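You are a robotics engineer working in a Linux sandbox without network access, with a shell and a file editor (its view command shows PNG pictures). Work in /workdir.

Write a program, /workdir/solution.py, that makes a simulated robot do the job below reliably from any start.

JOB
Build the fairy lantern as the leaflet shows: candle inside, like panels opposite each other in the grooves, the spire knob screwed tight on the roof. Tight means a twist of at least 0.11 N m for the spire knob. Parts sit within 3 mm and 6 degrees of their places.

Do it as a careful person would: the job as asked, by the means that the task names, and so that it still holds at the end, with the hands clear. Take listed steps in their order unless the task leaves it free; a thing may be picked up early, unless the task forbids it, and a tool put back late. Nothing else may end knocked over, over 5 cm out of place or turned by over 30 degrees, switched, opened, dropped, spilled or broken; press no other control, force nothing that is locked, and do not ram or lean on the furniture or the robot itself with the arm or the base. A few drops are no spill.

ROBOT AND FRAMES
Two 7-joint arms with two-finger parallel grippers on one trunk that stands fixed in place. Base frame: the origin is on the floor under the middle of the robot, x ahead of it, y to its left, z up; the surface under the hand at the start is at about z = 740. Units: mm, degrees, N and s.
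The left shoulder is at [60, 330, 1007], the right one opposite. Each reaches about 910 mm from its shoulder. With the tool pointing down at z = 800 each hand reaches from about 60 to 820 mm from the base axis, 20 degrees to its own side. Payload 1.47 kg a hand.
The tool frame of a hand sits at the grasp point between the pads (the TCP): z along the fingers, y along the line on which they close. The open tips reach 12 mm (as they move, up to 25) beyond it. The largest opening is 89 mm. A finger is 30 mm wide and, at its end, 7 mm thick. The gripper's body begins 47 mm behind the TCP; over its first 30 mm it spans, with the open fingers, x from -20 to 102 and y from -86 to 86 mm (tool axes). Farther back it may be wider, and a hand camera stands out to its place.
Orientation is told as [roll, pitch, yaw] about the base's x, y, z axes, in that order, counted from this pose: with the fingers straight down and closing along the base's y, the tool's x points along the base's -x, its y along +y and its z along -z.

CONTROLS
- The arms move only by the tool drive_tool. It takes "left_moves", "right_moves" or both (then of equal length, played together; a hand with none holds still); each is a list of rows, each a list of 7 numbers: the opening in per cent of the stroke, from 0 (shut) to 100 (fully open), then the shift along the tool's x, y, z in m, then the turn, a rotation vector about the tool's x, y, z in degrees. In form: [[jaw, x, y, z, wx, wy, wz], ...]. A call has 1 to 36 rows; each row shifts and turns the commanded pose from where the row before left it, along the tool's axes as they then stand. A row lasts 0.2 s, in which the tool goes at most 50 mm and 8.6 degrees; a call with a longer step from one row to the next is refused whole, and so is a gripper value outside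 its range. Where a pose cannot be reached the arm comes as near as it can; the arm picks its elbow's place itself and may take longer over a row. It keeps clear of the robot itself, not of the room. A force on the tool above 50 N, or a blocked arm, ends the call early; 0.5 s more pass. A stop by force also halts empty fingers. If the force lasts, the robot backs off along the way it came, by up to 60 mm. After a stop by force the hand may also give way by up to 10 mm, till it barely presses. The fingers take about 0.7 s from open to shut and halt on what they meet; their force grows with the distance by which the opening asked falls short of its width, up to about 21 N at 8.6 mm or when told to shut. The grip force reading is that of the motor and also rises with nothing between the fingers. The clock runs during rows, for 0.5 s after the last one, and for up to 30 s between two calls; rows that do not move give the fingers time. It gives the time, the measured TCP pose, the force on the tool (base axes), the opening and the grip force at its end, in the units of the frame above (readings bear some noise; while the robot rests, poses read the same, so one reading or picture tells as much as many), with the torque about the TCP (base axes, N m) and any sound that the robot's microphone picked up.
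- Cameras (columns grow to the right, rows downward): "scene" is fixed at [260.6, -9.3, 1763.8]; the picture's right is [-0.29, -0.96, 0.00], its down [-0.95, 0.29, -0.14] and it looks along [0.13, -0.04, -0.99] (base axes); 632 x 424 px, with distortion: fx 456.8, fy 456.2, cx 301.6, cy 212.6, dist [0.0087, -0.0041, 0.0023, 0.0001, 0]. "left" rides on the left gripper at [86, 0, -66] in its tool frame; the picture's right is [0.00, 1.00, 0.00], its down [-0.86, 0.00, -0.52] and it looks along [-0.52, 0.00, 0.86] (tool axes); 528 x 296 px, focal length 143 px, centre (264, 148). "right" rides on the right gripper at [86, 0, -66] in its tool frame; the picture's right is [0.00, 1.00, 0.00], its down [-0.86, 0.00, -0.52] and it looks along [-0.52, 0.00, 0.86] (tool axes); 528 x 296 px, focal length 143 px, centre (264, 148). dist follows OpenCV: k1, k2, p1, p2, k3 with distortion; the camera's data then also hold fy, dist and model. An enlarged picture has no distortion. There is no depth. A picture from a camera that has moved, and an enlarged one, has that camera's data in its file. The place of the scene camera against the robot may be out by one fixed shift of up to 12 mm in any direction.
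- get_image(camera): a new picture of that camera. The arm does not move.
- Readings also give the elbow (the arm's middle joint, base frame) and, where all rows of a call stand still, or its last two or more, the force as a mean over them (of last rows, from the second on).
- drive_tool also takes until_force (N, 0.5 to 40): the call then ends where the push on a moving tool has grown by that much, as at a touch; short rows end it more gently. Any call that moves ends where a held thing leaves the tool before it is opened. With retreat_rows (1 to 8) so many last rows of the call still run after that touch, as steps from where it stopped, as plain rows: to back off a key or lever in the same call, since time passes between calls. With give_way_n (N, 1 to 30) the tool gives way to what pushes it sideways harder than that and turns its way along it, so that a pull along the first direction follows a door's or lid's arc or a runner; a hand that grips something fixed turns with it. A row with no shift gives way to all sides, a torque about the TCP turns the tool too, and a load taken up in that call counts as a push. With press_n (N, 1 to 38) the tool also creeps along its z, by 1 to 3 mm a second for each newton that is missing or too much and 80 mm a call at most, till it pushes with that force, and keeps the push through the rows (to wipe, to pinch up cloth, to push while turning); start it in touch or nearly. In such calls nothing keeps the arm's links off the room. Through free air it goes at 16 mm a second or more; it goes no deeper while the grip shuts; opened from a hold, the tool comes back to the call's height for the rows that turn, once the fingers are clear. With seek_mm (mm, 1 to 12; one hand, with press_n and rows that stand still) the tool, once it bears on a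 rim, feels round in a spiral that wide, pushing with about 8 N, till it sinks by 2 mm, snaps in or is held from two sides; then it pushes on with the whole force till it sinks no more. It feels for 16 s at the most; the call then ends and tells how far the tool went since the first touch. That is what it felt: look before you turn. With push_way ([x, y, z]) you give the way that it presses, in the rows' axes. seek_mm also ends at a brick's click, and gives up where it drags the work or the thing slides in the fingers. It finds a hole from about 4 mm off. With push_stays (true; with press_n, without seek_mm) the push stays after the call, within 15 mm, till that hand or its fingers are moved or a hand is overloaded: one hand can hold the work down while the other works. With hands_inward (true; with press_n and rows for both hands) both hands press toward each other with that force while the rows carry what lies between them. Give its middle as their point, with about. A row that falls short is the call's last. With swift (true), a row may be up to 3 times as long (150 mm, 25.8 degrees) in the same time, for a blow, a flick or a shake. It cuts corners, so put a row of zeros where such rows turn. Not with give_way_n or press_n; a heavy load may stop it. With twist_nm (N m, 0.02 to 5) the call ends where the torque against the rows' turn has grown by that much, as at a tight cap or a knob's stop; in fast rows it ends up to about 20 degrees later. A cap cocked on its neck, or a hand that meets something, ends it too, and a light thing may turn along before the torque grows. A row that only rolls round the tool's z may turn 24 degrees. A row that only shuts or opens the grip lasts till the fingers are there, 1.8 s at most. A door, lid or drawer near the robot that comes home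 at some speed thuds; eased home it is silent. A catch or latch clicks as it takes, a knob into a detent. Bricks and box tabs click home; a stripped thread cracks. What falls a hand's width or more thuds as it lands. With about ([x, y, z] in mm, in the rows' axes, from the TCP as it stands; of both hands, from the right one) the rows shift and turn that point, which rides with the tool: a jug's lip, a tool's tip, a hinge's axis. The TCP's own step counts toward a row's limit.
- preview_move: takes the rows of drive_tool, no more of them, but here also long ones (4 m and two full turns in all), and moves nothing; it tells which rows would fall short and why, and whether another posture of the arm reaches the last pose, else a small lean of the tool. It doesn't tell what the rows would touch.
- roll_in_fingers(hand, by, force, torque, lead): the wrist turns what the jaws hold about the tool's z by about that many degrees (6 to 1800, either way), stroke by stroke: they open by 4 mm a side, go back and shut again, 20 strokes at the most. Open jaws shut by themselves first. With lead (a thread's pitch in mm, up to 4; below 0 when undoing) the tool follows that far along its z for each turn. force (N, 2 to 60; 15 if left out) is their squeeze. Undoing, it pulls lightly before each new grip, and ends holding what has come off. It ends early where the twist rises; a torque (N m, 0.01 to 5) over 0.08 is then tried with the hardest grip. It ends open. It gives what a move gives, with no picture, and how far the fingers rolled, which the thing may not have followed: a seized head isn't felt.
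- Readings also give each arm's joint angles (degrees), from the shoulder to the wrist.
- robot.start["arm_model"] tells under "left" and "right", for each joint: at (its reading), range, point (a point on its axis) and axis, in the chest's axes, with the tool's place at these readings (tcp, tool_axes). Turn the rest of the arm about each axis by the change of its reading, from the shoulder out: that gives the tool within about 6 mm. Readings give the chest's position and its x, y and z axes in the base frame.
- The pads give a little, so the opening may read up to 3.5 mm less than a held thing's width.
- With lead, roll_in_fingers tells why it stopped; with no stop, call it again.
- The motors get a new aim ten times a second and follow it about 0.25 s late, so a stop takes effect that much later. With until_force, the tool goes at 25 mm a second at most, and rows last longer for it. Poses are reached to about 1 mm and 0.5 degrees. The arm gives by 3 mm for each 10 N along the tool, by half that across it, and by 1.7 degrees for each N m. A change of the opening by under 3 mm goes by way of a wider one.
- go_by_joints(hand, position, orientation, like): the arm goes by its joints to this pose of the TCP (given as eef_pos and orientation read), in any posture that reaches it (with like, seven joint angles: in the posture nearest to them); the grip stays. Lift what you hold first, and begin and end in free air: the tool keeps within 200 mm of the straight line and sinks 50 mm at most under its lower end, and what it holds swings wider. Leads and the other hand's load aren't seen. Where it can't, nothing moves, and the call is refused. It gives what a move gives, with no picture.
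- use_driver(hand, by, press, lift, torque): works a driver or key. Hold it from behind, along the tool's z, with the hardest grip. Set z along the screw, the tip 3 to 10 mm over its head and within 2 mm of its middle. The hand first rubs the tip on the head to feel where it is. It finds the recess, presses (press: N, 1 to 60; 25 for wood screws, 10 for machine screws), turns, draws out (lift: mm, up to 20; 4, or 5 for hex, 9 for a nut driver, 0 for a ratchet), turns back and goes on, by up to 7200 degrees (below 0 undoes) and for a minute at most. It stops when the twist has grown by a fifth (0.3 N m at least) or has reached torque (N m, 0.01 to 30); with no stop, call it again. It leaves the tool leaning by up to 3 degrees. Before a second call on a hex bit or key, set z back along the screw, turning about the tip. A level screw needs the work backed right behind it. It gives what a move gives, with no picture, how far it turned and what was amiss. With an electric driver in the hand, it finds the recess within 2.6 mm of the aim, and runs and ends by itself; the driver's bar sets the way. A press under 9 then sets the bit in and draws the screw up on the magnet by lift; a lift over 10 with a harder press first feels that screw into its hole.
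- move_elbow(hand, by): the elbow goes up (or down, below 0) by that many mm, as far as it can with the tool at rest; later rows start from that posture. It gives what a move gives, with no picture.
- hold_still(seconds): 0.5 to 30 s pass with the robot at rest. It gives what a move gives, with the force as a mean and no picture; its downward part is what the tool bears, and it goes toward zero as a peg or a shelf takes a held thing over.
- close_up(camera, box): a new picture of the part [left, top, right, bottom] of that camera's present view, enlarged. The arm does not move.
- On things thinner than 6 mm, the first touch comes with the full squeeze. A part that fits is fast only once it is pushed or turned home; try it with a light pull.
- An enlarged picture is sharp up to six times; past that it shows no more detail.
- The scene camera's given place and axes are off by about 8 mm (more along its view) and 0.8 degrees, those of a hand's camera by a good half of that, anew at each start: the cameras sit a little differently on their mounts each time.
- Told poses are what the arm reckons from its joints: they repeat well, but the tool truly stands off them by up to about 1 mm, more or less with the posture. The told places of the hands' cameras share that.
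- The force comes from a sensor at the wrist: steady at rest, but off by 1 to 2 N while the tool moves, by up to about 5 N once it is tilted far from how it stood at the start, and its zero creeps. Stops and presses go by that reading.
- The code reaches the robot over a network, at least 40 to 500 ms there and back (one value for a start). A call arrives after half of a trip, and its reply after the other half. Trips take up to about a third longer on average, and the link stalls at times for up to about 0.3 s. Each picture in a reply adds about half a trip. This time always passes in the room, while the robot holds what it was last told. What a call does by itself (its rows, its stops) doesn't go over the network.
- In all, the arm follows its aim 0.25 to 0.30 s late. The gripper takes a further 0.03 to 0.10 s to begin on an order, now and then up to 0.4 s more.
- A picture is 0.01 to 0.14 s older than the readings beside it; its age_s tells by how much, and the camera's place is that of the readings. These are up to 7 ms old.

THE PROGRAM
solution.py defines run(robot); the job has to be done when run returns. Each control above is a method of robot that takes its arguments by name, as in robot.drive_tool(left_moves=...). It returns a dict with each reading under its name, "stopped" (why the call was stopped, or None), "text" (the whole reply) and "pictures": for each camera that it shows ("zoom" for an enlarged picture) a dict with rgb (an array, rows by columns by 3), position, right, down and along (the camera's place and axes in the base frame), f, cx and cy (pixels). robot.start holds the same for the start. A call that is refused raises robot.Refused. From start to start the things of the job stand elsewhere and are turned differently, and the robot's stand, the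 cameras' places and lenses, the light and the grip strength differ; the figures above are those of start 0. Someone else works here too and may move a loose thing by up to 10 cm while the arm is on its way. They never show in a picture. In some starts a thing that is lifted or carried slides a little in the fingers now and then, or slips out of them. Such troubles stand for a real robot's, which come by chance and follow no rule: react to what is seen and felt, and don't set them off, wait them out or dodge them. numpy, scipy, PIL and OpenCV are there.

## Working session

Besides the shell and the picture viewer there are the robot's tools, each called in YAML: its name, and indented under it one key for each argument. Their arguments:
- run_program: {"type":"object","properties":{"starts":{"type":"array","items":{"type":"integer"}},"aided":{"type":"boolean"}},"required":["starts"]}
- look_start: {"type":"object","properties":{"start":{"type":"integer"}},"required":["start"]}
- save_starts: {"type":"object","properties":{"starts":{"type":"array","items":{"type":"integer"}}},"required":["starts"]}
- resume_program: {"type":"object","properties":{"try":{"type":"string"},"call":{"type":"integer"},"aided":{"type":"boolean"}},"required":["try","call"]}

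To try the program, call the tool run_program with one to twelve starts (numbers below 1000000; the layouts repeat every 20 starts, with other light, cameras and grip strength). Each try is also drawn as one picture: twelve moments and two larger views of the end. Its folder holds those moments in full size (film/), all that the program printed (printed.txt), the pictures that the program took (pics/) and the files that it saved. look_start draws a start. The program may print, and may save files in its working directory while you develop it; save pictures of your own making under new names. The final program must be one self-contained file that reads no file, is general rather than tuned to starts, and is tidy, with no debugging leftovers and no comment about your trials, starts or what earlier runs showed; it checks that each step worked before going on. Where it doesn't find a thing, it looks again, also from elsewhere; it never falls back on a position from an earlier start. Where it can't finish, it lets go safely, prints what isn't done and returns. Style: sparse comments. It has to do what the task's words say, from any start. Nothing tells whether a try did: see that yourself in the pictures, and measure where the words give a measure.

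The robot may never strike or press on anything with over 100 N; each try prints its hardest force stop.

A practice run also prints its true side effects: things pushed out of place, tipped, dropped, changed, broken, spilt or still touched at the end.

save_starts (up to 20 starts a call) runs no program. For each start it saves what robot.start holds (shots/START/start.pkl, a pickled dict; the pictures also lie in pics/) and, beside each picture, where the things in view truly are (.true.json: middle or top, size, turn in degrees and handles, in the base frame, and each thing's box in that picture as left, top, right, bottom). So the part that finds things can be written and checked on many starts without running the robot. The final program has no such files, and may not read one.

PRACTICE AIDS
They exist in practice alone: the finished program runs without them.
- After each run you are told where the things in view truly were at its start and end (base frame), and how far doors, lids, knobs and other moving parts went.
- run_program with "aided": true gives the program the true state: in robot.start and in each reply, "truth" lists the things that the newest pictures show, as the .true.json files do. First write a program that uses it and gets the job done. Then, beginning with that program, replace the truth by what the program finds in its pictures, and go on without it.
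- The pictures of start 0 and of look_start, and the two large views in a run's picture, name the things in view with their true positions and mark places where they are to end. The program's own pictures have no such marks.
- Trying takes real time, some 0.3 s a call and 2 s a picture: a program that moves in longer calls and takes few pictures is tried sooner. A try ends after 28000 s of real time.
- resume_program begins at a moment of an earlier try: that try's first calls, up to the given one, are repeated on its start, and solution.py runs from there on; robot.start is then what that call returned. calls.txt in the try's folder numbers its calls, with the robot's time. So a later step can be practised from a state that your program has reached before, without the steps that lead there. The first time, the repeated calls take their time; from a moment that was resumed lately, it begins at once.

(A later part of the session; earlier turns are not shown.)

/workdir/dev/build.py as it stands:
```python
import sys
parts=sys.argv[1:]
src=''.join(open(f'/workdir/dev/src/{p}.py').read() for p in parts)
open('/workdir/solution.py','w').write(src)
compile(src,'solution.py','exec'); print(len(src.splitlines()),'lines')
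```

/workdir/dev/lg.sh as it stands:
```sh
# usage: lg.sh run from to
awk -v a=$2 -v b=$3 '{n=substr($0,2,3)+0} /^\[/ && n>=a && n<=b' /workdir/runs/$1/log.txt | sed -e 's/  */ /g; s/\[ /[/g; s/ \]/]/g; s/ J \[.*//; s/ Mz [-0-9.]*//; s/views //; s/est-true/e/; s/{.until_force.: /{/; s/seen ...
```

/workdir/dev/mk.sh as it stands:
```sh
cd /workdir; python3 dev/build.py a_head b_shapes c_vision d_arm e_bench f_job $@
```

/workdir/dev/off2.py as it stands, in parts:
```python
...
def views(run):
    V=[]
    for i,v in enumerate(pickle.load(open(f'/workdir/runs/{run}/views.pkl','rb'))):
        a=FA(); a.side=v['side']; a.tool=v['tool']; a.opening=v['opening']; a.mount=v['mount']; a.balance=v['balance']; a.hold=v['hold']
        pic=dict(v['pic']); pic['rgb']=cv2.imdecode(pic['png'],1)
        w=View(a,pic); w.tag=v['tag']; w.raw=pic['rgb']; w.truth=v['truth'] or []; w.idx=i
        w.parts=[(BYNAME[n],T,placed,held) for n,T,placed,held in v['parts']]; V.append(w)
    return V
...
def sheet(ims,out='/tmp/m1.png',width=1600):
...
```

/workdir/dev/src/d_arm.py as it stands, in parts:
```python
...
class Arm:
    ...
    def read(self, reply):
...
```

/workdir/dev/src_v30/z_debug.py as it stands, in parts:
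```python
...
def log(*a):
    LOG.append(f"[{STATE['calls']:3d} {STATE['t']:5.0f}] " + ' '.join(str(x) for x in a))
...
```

```bash
cd /workdir; python3 dev/summ.py 037; for r in 606 616 603 612; do grep -h "twist " runs/037_start$r/log.txt | tail -9 | awk '{printf "%s ", $4}'; echo; done; sh dev/lg.sh 037_start606 60 100 | grep -v " fit "
```

```text
== 037_start603 The lantern is built.
    cand/l; post/l; post/l sl3 dz2; post/l+p; post/l; moon/l x2 sl9 sl12 dz9; moon/l; star/l; star/l; roof/r; spir/l/c45 dz7; [369   737] 
== 037_start606 The lantern is built.
    cand/l/p110/c290 relay cand/l; post/l; post/l; post/l; post/r+p; moon/l; moon/l/p30/c55; star/l; star/l; roof/r; spir/r/c55 dz6; [405   862] 
== 037_start612 The lantern is built.
    cand/r/p70/c62; post/l; post/l; post/l; post/l+p; moon/l; moon/l; star/l; star/l; roof/r; spir/r/p30/c106 relay spir/r dz7; [401   900] 
== 037_start616 The lantern is built.
    cand/l/p70/c62+p sl3 dz3; post/r; post/l+p; post/l+p; post/l+p;
   [206 429] STOP drive_tool stopped in row 7 (right hand): the held thing left the tool; the commanded pose is now the measured one
   [206 429] TROUBLE in cross : a moon panel slipped out of the fingers
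   [217 449] find_again [427.1 145.7 803.1] lean 3.7 yaw 0.3 | est-true [ 0.1 -0.3 0.1] tilt 4 yaw -90.0 cpu 10.6
    moon/l/p15; moon/l; star/r sl3; star/l; roof/r; spir/r/p-30/c116 relay spir/r dz6; [432   996] 
0.16 0.17 0.22 0.18 0.15 0.11 0.03 0.07 0.29 
-0.01 0.00 0.00 0.11 0.12 0.13 0.17 0.18 0.28 
-0.02 -0.01 -0.01 -0.02 0.05 0.10 0.12 0.12 0.30 
0.08 0.12 0.16 0.14 0.11 0.06 0.16 0.19 0.34 
[64 110] calibrate left [2 -0.9 2.1] [0.3 -0.1 -0.1] bal [1.0499999523162842, 1.0, 0.949999988079071] 
[64 110] take_stock 
[64 110] plan candle cost 290.4 left at [172.6 215.3 757.2] pitch 110 w 37 relay -> [0 0 14] 
[70 142] plan candle cost 288.9 left at [172.8 215.4 758.2] pitch 110 w 37 relay -> [0 0 14] 
[77 159] seize left tcp [175.6 214.9 771.6] yaw -7 tip [2.2 19] w 36.1 F [-0.6 -0.5 0.5]
[80 167] drive 8 {4} STOPPED left tcp [273 -49.4 787.5] yaw 0 tip [0 74.9] w 36.1 F [-0.4 -0.7 0.9]
[82 171] plan candle cost 22.6 left at [260.3 -49.4 782.3] pitch 0 w 37 -> [0 0 14] 
[88 185] plan candle cost 13.5 left at [277.4 -49.2 776.4] pitch 0 w 37 -> [0 0 14] 
[94 198] seize left tcp [277.5 -48.9 786.2] yaw -120 tip [-0 -0.1] w 36.9 F [0 -0.1 0.4]
[97 206] track_load slid -0.0 [394.8 85.2 811.8] lean 0.1 yaw -179.8 | e [-0.2 0.2 -1.2] tilt 0 yaw -33.0 
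[99 209] drive 6 {6.0} STOPPED left tcp [395.2 84.9 800.2] yaw 60 tip [0.1 0.2] w 36.9 F [-0.3 -0.4 0.5]
[99 209] put dz -1.0 left tcp [395.2 84.9 800.2] yaw 60 tip [0.1 0.2] w 36.9 F [-0.3 -0.4 0.5]
```

```bash
cd /workdir; for r in 606 612; do grep -h -E "twist" runs/037_start$r/log.txt | tail -16 | sed -e 's/  */ /g' | cut -c1-150; echo; done
```

```text
[366 798] twist 0.00 right tcp [395.4 85.1 959.8] yaw 21 tip [-0.2 -0.1] w 26.2 F [ 0.6 1.6 -0.2] Mz 0.0 J [ 53 13 -2 102 0 65 -150] 
[368 809] drive 39 {'twist_nm': 0.06} right tcp [396.2 85.9 959.2] yaw 82 tip [0.1 0.2] w 26.2 F [0.5 1.9 0.2] Mz 0.01 J [ 80 15 -33 102 9 66 143]
[373 822] twist 0.00 right tcp [395.7 86.3 958.8] yaw 21 tip [-0. 0.1] w 27.0 F [0.8 1.1 0.1] Mz 0.0 J [ 53 13 -2 102 1 65 -150] 
[374 824] drive 39 {'twist_nm': 0.06} STOPPED right tcp [396.4 85. 958.6] yaw -28 tip [0.1 0.3] w 27.0 F [0.3 1.5 0.6] Mz -0.04 J [ 59 13 -9 102 2 65 
[376 827] twist 0.05 right tcp [395. 86. 958.9] yaw -32 tip [0.1 0.3] w 27.0 F [1. 1. 2.6] Mz 0.05 J [ 59 13 -9 102 2 65 -99] 
[378 829] twist 0.09 right tcp [395.2 86.2 958.9] yaw -36 tip [0.1 0.2] w 27.0 F [0.5 1.4 2.5] Mz 0.09 J [ 59 13 -9 102 2 65 -95] 
[380 831] twist 0.13 right tcp [395.2 85.8 958.9] yaw -40 tip [0.1 0.1] w 27.0 F [0.8 1.2 2.5] Mz 0.13 J [ 60 13 -9 103 2 65 -91] 
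[382 833] twist 0.16 right tcp [395. 85.9 958.9] yaw -43 tip [0.1 0.1] w 27.0 F [0.7 1.1 2.4] Mz 0.16 J [ 60 13 -10 103 2 65 -87] 
[384 836] twist 0.17 right tcp [395. 86. 958.8] yaw -47 tip [0.1 0.1] w 27.0 F [0.8 1. 2.3] Mz 0.17 J [ 60 13 -10 103 2 65 -83] 
[386 838] twist 0.22 right tcp [395. 86. 958.7] yaw -51 tip [0.1 0.1] w 27.0 F [0.4 1. 2.3] Mz 0.22 J [ 60 13 -10 103 2 65 -79] 
[388 840] twist 0.18 right tcp [395.2 85.9 958.5] yaw -56 tip [0.1 0.1] w 27.0 F [0.4 1.1 2.2] Mz 0.18 J [ 60 13 -10 103 3 65 -75] 
[390 842] twist 0.15 right tcp [395.6 85.9 958.1] yaw -60 tip [0.1 0.1] w 27.0 F [0.6 1.3 2.8] Mz 0.15 J [ 61 13 -10 103 3 65 -71] 
[392 845] twist 0.11 right tcp [395.6 86. 957.9] yaw -64 tip [0.1 0. ] w 27.0 F [0.7 0.7 2.1] Mz 0.11 J [ 61 13 -11 103 3 65 -67] 
[394 847] twist 0.03 right tcp [395.5 85.9 957.9] yaw -68 tip [0.1 0.1] w 26.2 F [ 0.4 1.4 -0.3] Mz 0.03 J [ 61 13 -11 103 3 65 -63] 
[396 849] twist 0.07 right tcp [395.5 85.9 957.9] yaw -72 tip [0.1 0.1] w 25.8 F [ 0.6 1.3 -0.2] Mz 0.07 J [ 61 13 -11 103 3 65 -59] 
[398 852] twist 0.29 right tcp [395.2 86.3 958. ] yaw -75 tip [0.1 0.1] w 26.2 F [ 0.3 1.4 -0.2] Mz 0.29 J [ 61 13 -11 103 3 65 -56] 

[356 801] drive 39 {'twist_nm': 0.06} right tcp [546.6 -65.9 960.8] yaw 59 tip [0.1 0. ] w 26.6 F [ 0.6 0.1 -0.1] Mz 0.03 J [ 39 17 -12 97 4 66 147]
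[361 815] twist 0.01 right tcp [546.9 -65.7 961.1] yaw -2 tip [ 0.1 -0. ] w 26.6 F [1.1 0.5 0.6] Mz 0.01 J [ 11 17 20 97 -6 67 -146] 
[363 828] drive 39 {'twist_nm': 0.06} right tcp [545.9 -66. 960.3] yaw 58 tip [ 0. -0.1] w 26.6 F [1.6 1.3 3.1] Mz 0.04 J [ 38 16 -11 98 4 66 148]
[368 842] twist 0.03 right tcp [546.4 -66.1 959.7] yaw -2 tip [ 0.3 -0.2] w 26.6 F [0.9 0.4 0.6] Mz 0.03 J [ 10 17 21 98 -6 66 -146] 
[370 852] drive 39 {'twist_nm': 0.06} right tcp [546.3 -66.2 958.8] yaw 59 tip [ 0.1 -0.1] w 26.6 F [0.6 0.3 2.2] Mz 0.03 J [ 41 17 -14 98 4 66 147]
[375 865] twist 0.03 right tcp [546.4 -66. 958.6] yaw -2 tip [-0.2 0. ] w 26.6 F [1.2 0.5 0.4] Mz 0.03 J [ 10 18 22 97 -7 67 -145] 
[376 868] drive 39 {'twist_nm': 0.06} STOPPED right tcp [546.7 -66. 958.6] yaw -54 tip [-0.1 0.2] w 26.6 F [0.9 0.1 0.6] Mz -0.01 J [ 14 17 16 97 -5 6
[378 871] twist 0.08 right tcp [546. -65.6 958.7] yaw -58 tip [-0.2 0.1] w 26.6 F [1.1 0.3 3. ] Mz 0.08 J [ 15 17 16 97 -5 66 -90] 
[380 873] twist 0.12 right tcp [546. -65.6 958.7] yaw -62 tip [-0.1 0. ] w 26.6 F [1.3 0.2 3.1] Mz 0.12 J [ 15 17 15 97 -5 66 -86] 
[382 875] twist 0.16 right tcp [546.2 -65.8 958.6] yaw -66 tip [-0.1 0.1] w 26.6 F [1.3 0.2 3.2] Mz 0.16 J [ 16 17 15 97 -5 66 -82] 
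[384 878] twist 0.14 right tcp [546.2 -65.7 958.5] yaw -70 tip [-0. 0.1] w 26.6 F [1. 0.5 3.3] Mz 0.14 J [ 16 17 14 98 -4 66 -79] 
[386 880] twist 0.11 right tcp [546.2 -65.7 958.3] yaw -74 tip [0. 0.] w 26.6 F [1.1 0.3 3. ] Mz 0.11 J [ 16 17 14 98 -4 66 -75] 
[388 882] twist 0.06 right tcp [546.2 -66.1 957.9] yaw -78 tip [0. 0.] w 25.9 F [1. 0.2 0.7] Mz 0.06 J [ 17 17 14 98 -4 66 -71] 
[390 885] twist 0.16 right tcp [546.2 -66.1 958.2] yaw -82 tip [0. 0.] w 25.9 F [1. 0.3 0.9] Mz 0.16 J [ 17 17 13 98 -4 66 -67] 
[392 887] twist 0.19 right tcp [546.2 -66. 958.2] yaw -86 tip [0. 0.] w 25.9 F [1. 0.2 0.6] Mz 0.19 J [ 17 17 13 98 -4 66 -63] 
[394 889] twist 0.34 right tcp [546.1 -65.7 958.2] yaw -90 tip [0. 0.] w 25.9 F [1.4 0.4 0.4] Mz 0.34 J [ 18 17 12 98 -4 66 -59] 
```

```bash
cd /workdir; cp -r dev/src dev/src_v37; cat dev/drop.txt; sh dev/mk.sh z_debug z_drop
```

```text
WHICH
1699 lines
```

run_program:
  starts: [701,705,708,711,714,718]
  aided: true

```text
start 701: the program ran to its end; ended at 1290 s after 374 calls; force stops 0; side effects: none; picture: runs/038_start701/film.png
truly, at the start (base frame, mm): electric candle middle [387.0, -58.0, 777.0], turned 41.0 degrees; grooved post middle [430.0, 245.0, 813.0], turned -90.0 degrees; grooved post middle [500.0, 245.0, 813.0], turned -90.0 degrees; grooved post middle [570.0, 245.0, 813.0], turned -90.0 degrees; grooved post middle [640.0, 245.0, 813.0], turned -90.0 degrees; moon panel middle [427.0, 347.0, 803.0], turned -90.0 degrees; star panel middle [497.0, 347.0, 803.0], turned -90.0 degrees; moon panel middle [637.0, 347.0, 803.0], turned -90.0 degrees; star panel middle [567.0, 347.0, 803.0], turned -90.0 degrees; lantern roof middle [634.0, -69.0, 785.0], turned 89.0 degrees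; spire knob middle [358.0, 110.0, 759.0], turned -144.0 degrees; lantern base middle [545.0, 85.0, 761.0], turned -90.0 degrees; lantern project board middle [535.0, 85.0, 754.0], turned -90.0 degrees; lantern leaflet middle [831.0, 1.0, 873.0], turned -90.0 degrees
truly, at the end (base frame, mm): electric candle middle [545.0, 85.0, 791.0], turned -79.0 degrees; grooved post middle [502.0, 42.0, 821.0], turned 90.0 degrees; grooved post middle [502.0, 128.0, 821.0], turned -89.0 degrees; grooved post middle [587.0, 128.0, 821.0], turned -90.0 degrees; grooved post middle [588.0, 43.0, 821.0], turned 90.0 degrees; moon panel middle [502.0, 84.0, 820.0], turned -90.0 degrees; star panel middle [496.0, 347.0, 803.0], turned -90.0 degrees; moon panel middle [736.0, 40.0, 751.0], turned 175.0 degrees; star panel middle [566.0, 347.0, 803.0], turned -90.0 degrees; lantern roof middle [634.0, -69.0, 785.0], turned 89.0 degrees; spire knob middle [358.0, 110.0, 759.0], turned -144.0 degrees; green t-shirt middle [715.0, -424.0, 775.0], its own corners (two of the hem, then the upper outer ends) [[672.0, -424.0, 745.0], [715.0, -440.0, 745.0], [764.0, -504.0, 745.0], [704.0, -318.0, 747.0]], the middle of its top edge [766.0, -399.0, 745.0], 20% lying open; shirt basket middle [720.0, -420.0, 765.0], turned -90.0 degrees; purple t-shirt middle [724.0, 594.0, 775.0], its own corners (two of the hem, then the upper outer ends) [[768.0, 594.0, 745.0], [725.0, 610.0, 745.0], [676.0, 674.0, 745.0], [735.0, 488.0, 747.0]], the middle of its top edge [674.0, 570.0, 745.0], 20% lying open; shirt basket middle [720.0, 590.0, 765.0], turned -90.0 degrees
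Trying again: a post slipped out of the fingers.
Trying again: a moon panel slipped out of the fingers.
Trying again: a moon panel lay where no hand could take it.
Trying again: a moon panel lay where no hand could take it.
Trying again: a moon panel lay where no hand could take it.
Trying again: a moon panel lay where no hand could take it.
Trying again: a moon panel lay where no hand could take it.
Trying again: a moon panel lay where no hand could take it.
Trying again: a moon panel lay where no hand could take it.
Trying again: a moon panel lay where no hand could take it.
Trying again: a moon panel lay where no hand could take it.
Trying again: a moon panel lay where no hand could take it.
Trying again: a moon panel lay where no hand could take it.
Trying again: a moon panel lay where no hand could take it.
Trying again: a moon panel lay where no hand could take it.
Trying again: a moon panel lay where no hand could take it.
Stopped, as a moon panel cannot be built in. Not done: moon panel, star panel, roof, spire knob.
t 1290 calls 374 cpu 512

start 705: the program ran to its end; ended at 1306 s after 442 calls; force stops 0; side effects: none; picture: runs/038_start705/film.png
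truly, at the start (base frame, mm): electric candle middle [676.0, -198.0, 777.0], turned 93.0 degrees; grooved post middle [430.0, 95.0, 813.0], turned -90.0 degrees; grooved post middle [500.0, 95.0, 813.0], turned -90.0 degrees; grooved post middle [570.0, 95.0, 813.0], turned -90.0 degrees; grooved post middle [640.0, 95.0, 813.0], turned -90.0 degrees; moon panel middle [427.0, 197.0, 803.0], turned -90.0 degrees; star panel middle [497.0, 197.0, 803.0], turned -90.0 degrees; moon panel middle [637.0, 197.0, 803.0], turned -90.0 degrees; star panel middle [567.0, 197.0, 803.0], turned -90.0 degrees; lantern roof middle [407.0, -359.0, 785.0], turned 86.0 degrees; spire knob middle [414.0, -117.0, 770.0], turned 80.0 degrees; lantern base middle [545.0, -65.0, 761.0], turned -90.0 degrees; lantern project board middle [535.0, -65.0, 754.0], turned -90.0 degrees; purple t-shirt middle [725.0, 444.0, 775.0], its own corners (two of the hem, then the upper outer ends) [[768.0, 444.0, 745.0], [725.0, 460.0, 745.0], [676.0, 524.0, 745.0], [736.0, 338.0, 747.0]], the middle of its top edge [674.0, 420.0, 745.0], 20% lying open; shirt basket middle [720.0, 440.0, 765.0], turned -90.0 degrees
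truly, at the end (base frame, mm): electric candle middle [539.0, -63.0, 791.0], turned -53.0 degrees; grooved post middle [492.0, -24.0, 821.0], turned -86.0 degrees; grooved post middle [498.0, -110.0, 821.0], turned 4.0 degrees; grooved post middle [578.0, -18.0, 821.0], turned -88.0 degrees; grooved post middle [584.0, -103.0, 821.0], turned 94.0 degrees; moon panel middle [521.0, 39.0, 756.0], turned 86.0 degrees; star panel middle [496.0, 197.0, 803.0], turned -90.0 degrees; moon panel middle [496.0, -68.0, 820.0], turned -86.0 degrees; star panel middle [566.0, 197.0, 803.0], turned -90.0 degrees; lantern roof middle [407.0, -359.0, 785.0], turned 86.0 degrees; spire knob middle [414.0, -117.0, 770.0], turned 80.0 degrees; green t-shirt middle [716.0, -574.0, 775.0], its own corners (two of the hem, then the upper outer ends) [[672.0, -574.0, 745.0], [715.0, -590.0, 745.0], [764.0, -654.0, 745.0], [705.0, -468.0, 747.0]], the middle of its top edge [766.0, -549.0, 745.0], 20% lying open; shirt basket middle [720.0, -570.0, 765.0], turned -90.0 degrees
Trying again: a post slipped out of the fingers.
Trying again: a moon panel slipped out of the fingers.
Trying again: a moon panel lay where no hand could take it.
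Trying again: a moon panel lay where no hand could take it.
Trying again: a moon panel lay where no hand could take it.
Trying again: a moon panel lay where no hand could take it.
Trying again: a moon panel lay where no hand could take it.
Trying again: a moon panel lay where no hand could take it.
Trying again: a moon panel lay where no hand could take it.
Trying again: a moon panel lay where no hand could take it.
Trying again: a moon panel lay where no hand could take it.
Trying again: a moon panel lay where no hand could take it.
Trying again: a moon panel lay where no hand could take it.
Trying again: a moon panel lay where no hand could take it.
Trying again: a moon panel lay where no hand could take it.
Trying again: a moon panel lay where no hand could take it.
Stopped, as a moon panel cannot be built in. Not done: moon panel, star panel, roof, spire knob.
t 1306 calls 442 cpu 432

start 708: the program ran to its end; ended at 995 s after 444 calls; force stops 0; side effects: none; picture: runs/038_start708/film.png
truly, at the start (base frame, mm): electric candle middle [558.0, 73.0, 777.0], turned 99.0 degrees; grooved post middle [330.0, 195.0, 813.0], turned -90.0 degrees; grooved post middle [400.0, 195.0, 813.0], turned -90.0 degrees; grooved post middle [470.0, 195.0, 813.0], turned -90.0 degrees; grooved post middle [540.0, 195.0, 813.0], turned -90.0 degrees; moon panel middle [327.0, 297.0, 803.0], turned -90.0 degrees; star panel middle [397.0, 297.0, 803.0], turned -90.0 degrees; moon panel middle [537.0, 297.0, 803.0], turned -90.0 degrees; star panel middle [467.0, 297.0, 803.0], turned -90.0 degrees; lantern roof middle [348.0, -236.0, 785.0], turned 152.0 degrees; spire knob middle [576.0, -51.0, 770.0], turned 96.0 degrees; lantern base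 middle [445.0, 35.0, 761.0], turned -90.0 degrees; lantern project board middle [435.0, 35.0, 754.0], turned -90.0 degrees; lantern leaflet middle [714.0, -61.0, 873.0], turned -88.0 degrees
truly, at the end (base frame, mm): electric candle middle [446.0, 35.0, 791.0], turned -111.0 degrees; grooved post middle [402.0, -8.0, 821.0], turned 0.0 degrees; grooved post middle [488.0, -8.0, 821.0], turned 90.0 degrees; grooved post middle [489.0, 78.0, 821.0], turned -90.0 degrees; grooved post middle [402.0, 78.0, 821.0], turned 178.0 degrees; moon panel middle [489.0, 35.0, 820.0], turned 90.0 degrees; star panel middle [446.0, -8.0, 820.0], turned 0.0 degrees; moon panel middle [402.0, 35.0, 820.0], turned -90.0 degrees; star panel middle [446.0, 77.0, 820.0], turned 0.0 degrees; lantern roof middle [445.0, 36.0, 905.0], turned 90.0 degrees; spire knob middle [550.0, -3.0, 761.0], turned -90.0 degrees; green t-shirt middle [616.0, -474.0, 775.0], its own corners (two of the hem, then the upper outer ends) [[572.0, -474.0, 745.0], [615.0, -490.0, 745.0], [664.0, -554.0, 745.0], [605.0, -368.0, 747.0]], the middle of its top edge [666.0, -449.0, 745.0], 20% lying open; shirt basket middle [620.0, -470.0, 765.0], turned -90.0 degrees; purple t-shirt middle [625.0, 544.0, 775.0], its own corners (two of the hem, then the upper outer ends) [[668.0, 544.0, 745.0], [625.0, 560.0, 745.0], [576.0, 624.0, 745.0], [635.0, 438.0, 747.0]], the middle of its top edge [574.0, 520.0, 745.0], 20% lying open; shirt basket middle [620.0, 540.0, 765.0], turned -90.0 degrees
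Trying again: a post slipped out of the fingers.
Trying again: a moon panel slipped out of the fingers.
Trying again: a spire knob slipped out of the fingers.
Trying again: the left arm does not reach its goal.
Trying again: the left arm does not reach its goal.
Trying again: the left arm does not reach its goal.
Trying again: the left arm does not reach its goal.
Trying again: the left arm does not reach its goal.
Trying again: the left arm does not reach its goal.
Trying again: the left arm does not reach its goal.
Trying again: the left arm does not reach its goal.
Trying again: the left arm does not reach its goal.
Trying again: the left arm does not reach its goal.
Trying again: the left arm does not reach its goal.
Trying again: the left arm does not reach its goal.
Trying again: the left arm does not reach its goal.
Trying again: the left arm does not reach its goal.
Stopped, as a spire knob cannot be built in. Not done: spire knob.
t 995 calls 444 cpu 233

start 711: the program ran to its end; ended at 1095 s after 494 calls; force stops 0; side effects: none; picture: runs/038_start711/film.png
truly, at the start (base frame, mm): electric candle middle [553.0, -150.0, 777.0], turned 96.0 degrees; grooved post middle [330.0, 45.0, 813.0], turned -90.0 degrees; grooved post middle [400.0, 45.0, 813.0], turned -90.0 degrees; grooved post middle [470.0, 45.0, 813.0], turned -90.0 degrees; grooved post middle [540.0, 45.0, 813.0], turned -90.0 degrees; moon panel middle [327.0, 147.0, 803.0], turned -90.0 degrees; star panel middle [397.0, 147.0, 803.0], turned -90.0 degrees; moon panel middle [537.0, 147.0, 803.0], turned -90.0 degrees; star panel middle [467.0, 147.0, 803.0], turned -90.0 degrees; lantern roof middle [345.0, -422.0, 785.0], turned -97.0 degrees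; spire knob middle [320.0, -152.0, 770.0], turned 178.0 degrees; lantern base middle [445.0, -115.0, 761.0], turned -90.0 degrees; lantern project board middle [435.0, -115.0, 754.0], turned -90.0 degrees; lantern leaflet middle [755.0, -179.0, 873.0], turned -89.0 degrees; purple t-shirt middle [625.0, 394.0, 775.0], its own corners (two of the hem, then the upper outer ends) [[668.0, 394.0, 745.0], [625.0, 410.0, 745.0], [576.0, 474.0, 745.0], [636.0, 288.0, 747.0]], the middle of its top edge [574.0, 370.0, 745.0], 20% lying open; shirt basket middle [620.0, 390.0, 765.0], turned -90.0 degrees
truly, at the end (base frame, mm): electric candle middle [445.0, -115.0, 791.0], turned 103.0 degrees; grooved post middle [488.0, -72.0, 821.0], turned -91.0 degrees; grooved post middle [402.0, -71.0, 821.0], turned 180.0 degrees; grooved post middle [487.0, -158.0, 821.0], turned 180.0 degrees; grooved post middle [402.0, -157.0, 821.0], turned -2.0 degrees; moon panel middle [402.0, -114.0, 820.0], turned -91.0 degrees; star panel middle [445.0, -72.0, 820.0], turned -2.0 degrees; moon panel middle [488.0, -116.0, 820.0], turned -91.0 degrees; star panel middle [444.0, -158.0, 820.0], turned 178.0 degrees; lantern roof middle [445.0, -115.0, 905.0], turned 178.0 degrees; spire knob middle [445.0, -115.0, 950.0], turned 97.0 degrees; green t-shirt middle [616.0, -624.0, 775.0], its own corners (two of the hem, then the upper outer ends) [[572.0, -624.0, 745.0], [615.0, -640.0, 745.0], [664.0, -704.0, 745.0], [605.0, -518.0, 747.0]], the middle of its top edge [666.0, -599.0, 745.0], 20% lying open; shirt basket middle [620.0, -620.0, 765.0], turned -90.0 degrees; purple t-shirt middle [625.0, 394.0, 775.0], its own corners (two of the hem, then the upper outer ends) [[668.0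, 394.0, 745.0], [625.0, 410.0, 745.0], [576.0, 474.0, 745.0], [636.0, 288.0, 747.0]], the middle of its top edge [574.0, 370.0, 745.0], 20% lying open; shirt basket middle [620.0, 390.0, 765.0], turned -90.0 degrees
Trying again: a candle slipped out of the fingers.
Trying again: a post slipped out of the fingers.
Trying again: a moon panel slipped out of the fingers.
The lantern is built.
t 1094 calls 494 cpu 158

start 714: the program ran to its end; ended at 1197 s after 516 calls; force stops 0; side effects: none; picture: runs/038_start714/film.png
truly, at the start (base frame, mm): electric candle middle [296.0, -220.0, 777.0], turned -30.0 degrees; grooved post middle [330.0, 45.0, 813.0], turned -90.0 degrees; grooved post middle [400.0, 45.0, 813.0], turned -90.0 degrees; grooved post middle [470.0, 45.0, 813.0], turned -90.0 degrees; grooved post middle [540.0, 45.0, 813.0], turned -90.0 degrees; moon panel middle [327.0, 147.0, 803.0], turned -90.0 degrees; star panel middle [397.0, 147.0, 803.0], turned -90.0 degrees; moon panel middle [537.0, 147.0, 803.0], turned -90.0 degrees; star panel middle [467.0, 147.0, 803.0], turned -90.0 degrees; lantern roof middle [457.0, -302.0, 785.0], turned 47.0 degrees; spire knob middle [292.0, -307.0, 770.0], turned 121.0 degrees; lantern project board middle [435.0, -115.0, 754.0], turned -90.0 degrees; lantern base middle [445.0, -115.0, 761.0], turned -90.0 degrees; lantern leaflet middle [770.0, -72.0, 873.0], turned -84.0 degrees; purple t-shirt middle [625.0, 394.0, 775.0], its own corners (two of the hem, then the upper outer ends) [[668.0, 394.0, 745.0], [625.0, 410.0, 745.0], [576.0, 474.0, 745.0], [636.0, 288.0, 747.0]], the middle of its top edge [574.0, 370.0, 745.0], 20% lying open; shirt basket middle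 [620.0, 390.0, 765.0], turned -90.0 degrees
truly, at the end (base frame, mm): electric candle middle [445.0, -115.0, 791.0], turned -180.0 degrees; grooved post middle [488.0, -158.0, 821.0], turned 179.0 degrees; grooved post middle [403.0, -71.0, 821.0], turned 89.0 degrees; grooved post middle [489.0, -72.0, 821.0], turned -91.0 degrees; grooved post middle [402.0, -157.0, 821.0], turned -1.0 degrees; moon panel middle [402.0, -114.0, 820.0], turned -91.0 degrees; star panel middle [444.0, -158.0, 820.0], turned 179.0 degrees; moon panel middle [488.0, -116.0, 820.0], turned -91.0 degrees; star panel middle [446.0, -72.0, 820.0], turned -1.0 degrees; lantern roof middle [445.0, -115.0, 905.0], turned -2.0 degrees; spire knob middle [445.0, -115.0, 950.0], turned -122.0 degrees; green t-shirt middle [616.0, -624.0, 775.0], its own corners (two of the hem, then the upper outer ends) [[572.0, -624.0, 745.0], [615.0, -640.0, 745.0], [664.0, -704.0, 745.0], [605.0, -518.0, 747.0]], the middle of its top edge [666.0, -599.0, 745.0], 20% lying open; shirt basket middle [620.0, -620.0, 765.0], turned -90.0 degrees; purple t-shirt middle [625.0, 394.0, 775.0], its own corners (two of the hem, then the upper outer ends) [[668.0, 394.0, 745.0], [625.0, 410.0, 745.0], [576.0, 474.0, 745.0], [636.0, 288.0, 747.0]], the middle of its top edge [574.0, 370.0, 745.0], 20% lying open
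Trying again: a post slipped out of the fingers.
Trying again: a star panel slipped out of the fingers.
Trying again: a star panel slipped out of the fingers.
Trying again: a roof slipped out of the fingers.
Trying again: a roof slipped out of the fingers.
The lantern is built.
t 1197 calls 516 cpu 206

start 718: the program ran to its end; ended at 1174 s after 467 calls; force stops 0; side effects: none; picture: runs/038_start718/film.png
truly, at the start (base frame, mm): electric candle middle [388.0, 34.0, 777.0], turned -39.0 degrees; grooved post middle [430.0, 145.0, 813.0], turned -90.0 degrees; grooved post middle [500.0, 145.0, 813.0], turned -90.0 degrees; grooved post middle [570.0, 145.0, 813.0], turned -90.0 degrees; grooved post middle [640.0, 145.0, 813.0], turned -90.0 degrees; moon panel middle [427.0, 247.0, 803.0], turned -90.0 degrees; star panel middle [497.0, 247.0, 803.0], turned -90.0 degrees; moon panel middle [637.0, 247.0, 803.0], turned -90.0 degrees; star panel middle [567.0, 247.0, 803.0], turned -90.0 degrees; lantern roof middle [474.0, -182.0, 785.0], turned 30.0 degrees; spire knob middle [436.0, -298.0, 770.0], turned -106.0 degrees; lantern base middle [545.0, -15.0, 761.0], turned -90.0 degrees; lantern project board middle [535.0, -15.0, 754.0], turned -90.0 degrees
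truly, at the end (base frame, mm): electric candle middle [546.0, -14.0, 791.0], turned -57.0 degrees; grooved post middle [589.0, 28.0, 821.0], turned -91.0 degrees; grooved post middle [502.0, -57.0, 821.0], turned 88.0 degrees; grooved post middle [503.0, 29.0, 821.0], turned -90.0 degrees; grooved post middle [588.0, -58.0, 821.0], turned 89.0 degrees; moon panel middle [503.0, -14.0, 820.0], turned -91.0 degrees; star panel middle [546.0, 28.0, 820.0], turned -1.0 degrees; moon panel middle [589.0, -16.0, 820.0], turned 89.0 degrees; star panel middle [545.0, -58.0, 820.0], turned 179.0 degrees; lantern roof middle [546.0, -15.0, 905.0], turned 88.0 degrees; spire knob middle [546.0, -15.0, 950.0], turned 15.0 degrees; green t-shirt middle [715.0, -524.0, 775.0], its own corners (two of the hem, then the upper outer ends) [[672.0, -524.0, 745.0], [715.0, -540.0, 745.0], [764.0, -604.0, 745.0], [704.0, -418.0, 747.0]], the middle of its top edge [765.0, -499.0, 745.0], 20% lying open; shirt basket middle [720.0, -520.0, 765.0], turned -90.0 degrees; purple t-shirt middle [725.0, 494.0, 775.0], its own corners (two of the hem, then the upper outer ends) [[768.0, 494.0, 745.0], [725.0, 510.0, 745.0], [676.0, 574.0, 745.0], [736.0, 388.0, 747.0]], the middle of its top edge [675.0, 469.0, 745.0], 20% lying open
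Trying again: a candle slipped out of the fingers.
Trying again: a post slipped out of the fingers.
Trying again: a star panel slipped out of the fingers.
Trying again: a star panel slipped out of the fingers.
The lantern is built.
t 1174 calls 467 cpu 184
```

```bash
cd /workdir; python3 dev/summ.py 038_start708 | cut -c1-220 | head -30; grep -n "forced drop spire" runs/038_start708/log.txt | cut -c1-80
```

```text
== 038_start708 Stopped, as a spire knob cannot be built in. Not done: spire knob.
   [ 80 156] NOTE plan {('post', 1), ('spire knob', 1), ('moon panel', 2)}
    cand/l;
   [103 199] NOTE forced drop post row 7 of 12 [487.3 78.4 784.3]
   [103 199] TROUBLE in cross : a post slipped out of the fingers
   [111 210] find_again [496. 158.2 769.8] lean 79.0 yaw 84.8 | est-true [ 1. -0.8 0.8] tilt 80 yaw -90.0 cpu 22.8
    post/l; post/l; post/l+p; post/r/p90/c109 relay
   [205 408] hand_over done 
    post/r/p90/c112+p x2 dz121; moon/l x2 sl3;
   [258 521] NOTE forced drop moon panel row 18 of 31 [442.1 111.2 907.4]
   [258 521] TROUBLE in cross : a moon panel slipped out of the fingers
   [265 532] find_again [522.7 187.6 765.4] lean 89.9 yaw -43.0 | est-true [0.7 0.6 0.4] tilt 90 yaw -87.0 cpu 24.7
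    moon/r/p-90/c128 relay
   [292 616] hand_over done 
    moon/r/p-90/c127; star/l sl6; star/l; roof/r/p-15;
   [387 833] NOTE forced drop spire knob row 24 of 41 [488.5 7.6 963.6]
   [387 833] TROUBLE in cross : a spire knob slipped out of the fingers
   [393 842] find_again [549.3 -2.9 760.8] lean 117.1 yaw 135.3 | est-true [-0.7 0.1 -0.2] tilt 118 yaw -90.0 cpu 20.2
    spir/l/p-125/c411 relay
   [400 882] MISSED [552.5 -36.3 829.8] yaw 135 left tcp [553.6 -21.6 991.7] yaw 155 tip [ 5.6 15.8] w 0.0 F [ 0.4 0.4 -0.1] Mz 0.01 J [ 31 59 14 21 -7 116 12]
   [401 883] MISSED [ 553.6 -21.6 1042. ] yaw 155 left tcp [552.3 -20.5 999.6] yaw 155 tip [ 5.7 15.3] w 0.0 F [0.6 0.5 0. ] Mz 0.02 J [ 31 57 14 23 -7 116 13]
   [402 883] REFUSED go_by_joints it found no way there; nothing moved
   [402 883] TROUBLE in cross : the left arm does not reach its goal
   [403 888] MISSED [552.5 -36.3 829.8] yaw 135 left tcp [551.7 -20.6 998.7] yaw 154 tip [ 5.5 15.6] w 0.0 F [0.7 0.4 0. ] Mz 0.02 J [ 32 55 8 28 -2 114 10]
   [404 889] MISSED [ 551.7 -20.6 1042. ] yaw 154 left tcp [ 550.4 -19.9 1001.7] yaw 154 tip [ 5.5 15.6] w 0.0 F [0.6 0.2 0. ] Mz 0.01 J [ 31 54 8 29 -2 113 11]
   [405 889] REFUSED go_by_joints it found no way there; nothing moved
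   [405 889] TROUBLE in cross : the left arm does not reach its goal
   [406 896] MISSED [552.5 -36.3 829.8] yaw 135 left tcp [ 550. -20.7 1001.6] yaw 153 tip [ 5.5 15.7] w 0.0 F [0.7 0.3 0.1] Mz 0.01 J [ 32 57 8 24 -2 116 9]
   [407 897] MISSED [ 550. -20.7 1042. ] yaw 153 left tcp [ 549.7 -20.3 1002.7] yaw 153 tip [ 5.5 15.7] w 0.0 F [0.8 0.4 0.1] Mz 0.02 J [ 32 57 8 23 -2 116 9]
   [408 897] REFUSED go_by_joints it found no way there; nothing moved
190:[387   833] NOTE forced drop spire knob row 24 of 41 [488.5   7.6 963.6]
```

```bash
cd /workdir; for r in 701 705; do n=$(grep "forced drop moon" runs/038_start$r/log.txt | head -1 | cut -c2-4); sh dev/lg.sh 038_start$r $n $((n+55)) 180 | grep -v " fit "; echo; done
```

```text
[229 524] SOUND ['heard: thud']
[229 524] NOTE forced drop moon row 17 of 31 [605 174 906.7]
[229 524] TROUBLE in cross : a moon slipped out of the fingers
[237 540] find_again [726.8 194.4 764.3] lean 90.4 yaw -0.5 | e [0.8 1.4 1.3] tilt 90 yaw 180.0 cpu 25.6
[239 582] drive 10 {4} STOPPED left tcp [726.2 124.8 778.4] yaw 0 tip [0 0] w 0.0 F [0 -0.2 0.6]
[241 586] drive 13 {6.0} left tcp [726.9 187.1 780.6] yaw 0 tip [0 0] w 0.0 F [-0.1 -0.2 0.8]
[242 588] TROUBLE in fetch : a moon lay where no hand could take it
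[250 606] find_again [727.7 250.1 761.6] lean 90.2 yaw -0.3 | e [0.7 1.1 -0.4] tilt 90 yaw -180.0 cpu 27.1
[253 644] drive 10 {4} left tcp [727.6 319.7 766.8] yaw -180 tip [0.1 -0.2] w 0.0 F [0.1 0.1 0.8]
[254 648] drive 13 {6.0} left tcp [727.7 257.3 767.2] yaw 180 tip [0.1 -0.1] w 0.0 F [0.2 -0.1 0.7]
[255 650] TROUBLE in fetch : a moon lay where no hand could take it
[265 671] find_again [728.3 194.8 762.1] lean 89.3 yaw 1.1 | e [1.3 0.8 0.1] tilt 90 yaw 179.0 cpu 25.7
[268 708] drive 10 {4} STOPPED left tcp [709.5 269.1 775.2] yaw 15 tip [-0 0.1] w 0.0 F [-0.2 0.3 1.4]
[270 713] drive 13 {6.0} left tcp [726.1 209.1 777.5] yaw 15 tip [-0 0.1] w 0.0 F [-0.7 1 2.4]
[271 715] TROUBLE in fetch : a moon lay where no hand could take it
[279 732] find_again [730.5 151.7 759.2] lean 89.2 yaw 0.5 | e [0.5 0.7 0.2] tilt 90 yaw 178.0 cpu 25.2
[282 769] drive 10 {4} left tcp [711.6 226.9 768.2] yaw 15 tip [0.2 -0] w 0.0 F [0 0 0.7]
[283 773] drive 13 {6.0} left tcp [727.5 166.8 768.6] yaw 15 tip [0.2 -0.1] w 0.0 F [0.1 0.9 1.2]
[284 774] TROUBLE in fetch : a moon lay where no hand could take it

[245 462] SOUND ['heard: thud']
[245 462] NOTE forced drop moon row 16 of 32 [520.3 45.3 906.9]
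[245 462] TROUBLE in cross : a moon slipped out of the fingers
[252 473] find_again [592.4 23.8 765.3] lean 89.7 yaw -92.0 | e [0.4 0.8 1.3] tilt 90 yaw 87.0 cpu 22.1
[254 506] drive 11 {4} left tcp [670 11.9 782.7] yaw -105 tip [-17.2 10.4] w 0.0 F [0.6 0.3 0.6]
[255 509] drive 13 {6.0} left tcp [610.2 28.4 781.9] yaw -105 tip [-17.2 10.3] w 0.0 F [0.8 0.2 0.5]
[256 511] TROUBLE in fetch : a moon lay where no hand could take it
[266 531] find_again [550.4 36.2 763.8] lean 88.2 yaw -91.7 | e [0.4 0.2 0.8] tilt 88 yaw 81.0 cpu 24.9
[269 567] drive 11 {4} left tcp [620.6 7.3 783.4] yaw -120 tip [-19.7 2.2] w 0.0 F [-0.3 0.3 0.5]
[270 570] drive 13 {6.0} left tcp [568.1 37.6 784.3] yaw -120 tip [-19.8 2.1] w 0.0 F [0.1 0.2 0.9]
[271 572] TROUBLE in fetch : a moon lay where no hand could take it
[280 585] find_again [519.8 39.1 755.6] lean 88.9 yaw -79.0 | e [-0.2 1.1 -0.4] tilt 89 yaw 86.0 cpu 26.5
[285 624] drive 11 {4} right tcp [450.7 4.3 782.7] yaw -60 tip [-19.9 -3.5] w 0.0 F [-0.1 -1.3 0.3]
[286 628] drive 13 {6.0} right tcp [503.5 35.4 783] yaw -60 tip [-20 -3.5] w 0.0 F [-1.8 -2 3]
[287 629] TROUBLE in fetch : a moon lay where no hand could take it
[295 647] find_again [520.2 39 756] lean 88.5 yaw -75.8 | e [0.2 0 0] tilt 89 yaw 86.0 cpu 25.4
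[299 687] drive 10 {4} right tcp [451.4 3.7 782.1] yaw -60 tip [-19.9 -3.5] w 0.0 F [-0.1 -1.4 0.3]
[300 690] drive 13 {6.0} right tcp [503.7 35.5 783.2] yaw -60 tip [-19.8 -3.4] w 0.0 F [-1.7 -1.8 2.3]
```

```bash
cd /workdir; cat > /tmp/t1.py <<'E'
exec(open('/workdir/dev/off2.py').read())
ims=[]
for r in ('038_start701','038_start705'):
    W=views(r); idx=[w.idx for w in W if w.tag=='find_again']; print(idx[:12]); ims+=[W[i].raw for i in idx[3:6]]
sheet(ims)
E
python3 /tmp/t1.py
```

```text
[30, 31, 32, 66, 67, 68, 69, 70, 71, 72, 73, 74]
[48, 49, 50, 68, 69, 70, 71, 72, 73, 74, 75, 76]
```

View /tmp/m1.png

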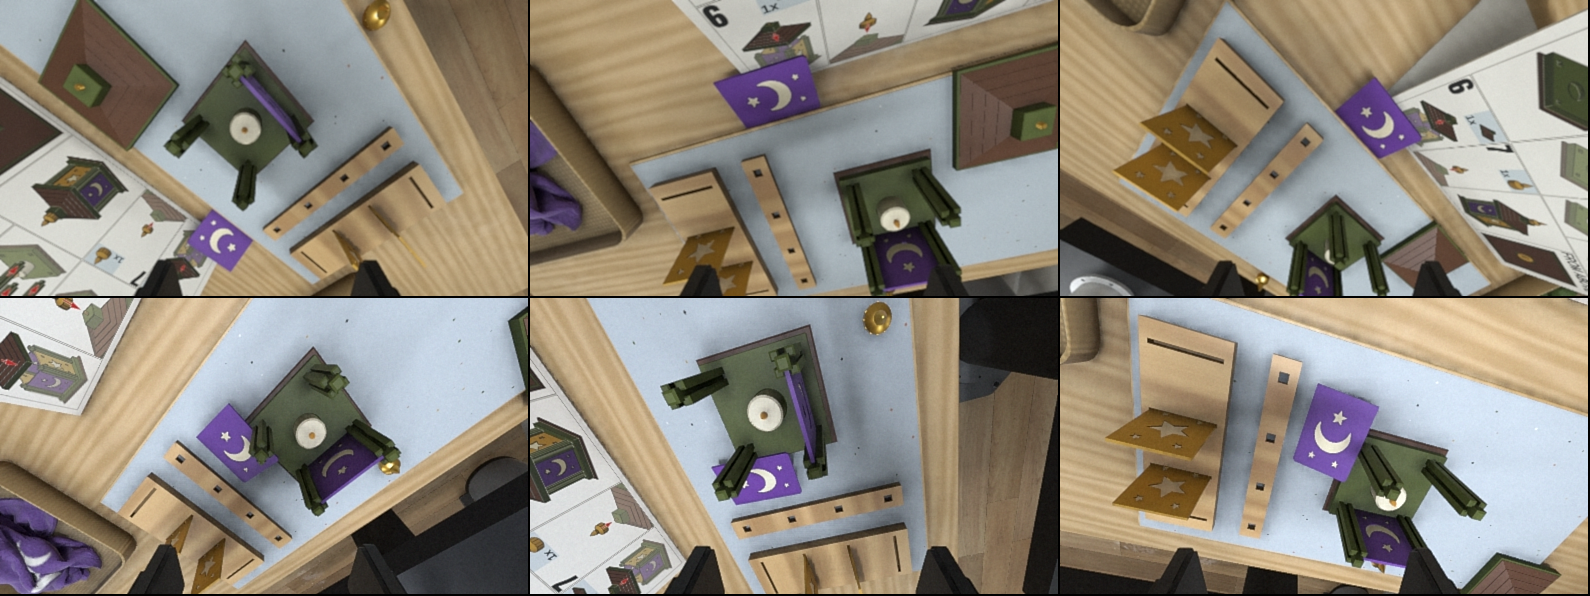

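```bash
cd /workdir; cat > /tmp/t3.py <<'E'
import glob,re
n=0
for run in sorted(glob.glob('/workdir/runs/0*')):
    try: L=open(run+'/log.txt').read().split('\n')
    except: continue
    whole=any('calibrate' in l for l in L); n+=whole
    for i,l in enumerate(L):
        if 'slipped out' in l and 'TROUBLE' in l and not any('forced drop' in x for x in L[max(0,i-3):i]):
            f=[x for x in L[i:i+30] if 'find_again' in x]
            print(run.split('/')[-1], 'W' if whole else 'r', re.sub(r' +',' ',l[12:]).replace('TROUBLE in ','').replace(' slipped out of the fingers',''), '->', re.sub(r' +',' ',f[0][22:]).split('| ')[0][:45] if f else None, f and f[0].split('tilt')[-1][:4])
print(n,'whole runs')
E
python3 /tmp/t3.py
```

```text
014_start203 W cross : a spire knob ->  find_again : a spire knob is nowhere to be s [356
014_start204 W cross : a post ->  [532. 188.3 815.7] lean 0.4 yaw 35.4   0 y
016_start312 W cross : a post ->  [487.6 52.9 810.7] lean 0.2 yaw -30.0   0 y
020_start400 r cross : a spire knob ->  [ 489.9 -198.1 760.3] lean 113.6 yaw -44.6   118
020_start400 r fetch : a spire knob ->  [ 440.5 -191.3 764.8] lean 88.2 yaw -40.9   90 
020_start400 r  cross : a spire knob -> n [ 445.4 -204.4 765.9] lean 88.4 yaw -80.7   90 
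024_start502 W cross : a spire knob ->  [ 362.7 -250.5 770.6] lean 1.0 yaw 0.0   0 y
024_start509 W cross : a spire knob ->  [ 416.7 -190.6 770. ] lean 0.5 yaw -0.0   0 y
033_start400 r fetch : a spire knob ->  [ 475.8 -333.2 771.2] lean 1.6 yaw 0.0   0 y
034_start400 r cross : a spire knob ->  [ 469.6 -299.1 770.3] lean 0.3 yaw -0.0   0 y
035_start400 r fetch : a spire knob ->  [ 453.1 -106.9 760.8] lean 116.0 yaw 8.9   118
035_start400 r cross : a spire knob ->  [332.6 1.7 769.5] lean 0.3 yaw 0.0   0 y
037_start616 W cross : a moon panel ->  [427.1 145.7 803.1] lean 3.7 yaw 0.3   4 y
038_start714 W cross : a star panel ->  [474.1 -27.9 791.3] lean 86.0 yaw -132.9   86 
038_start714 W fetch : a roof ->  [ 457.6 -301.3 785. ] lean 0.3 yaw 46.2   0 y
038_start718 W cross : a star panel ->  [461.3 146.7 767.1] lean 93.7 yaw 73.1   93 
55 whole runs
```

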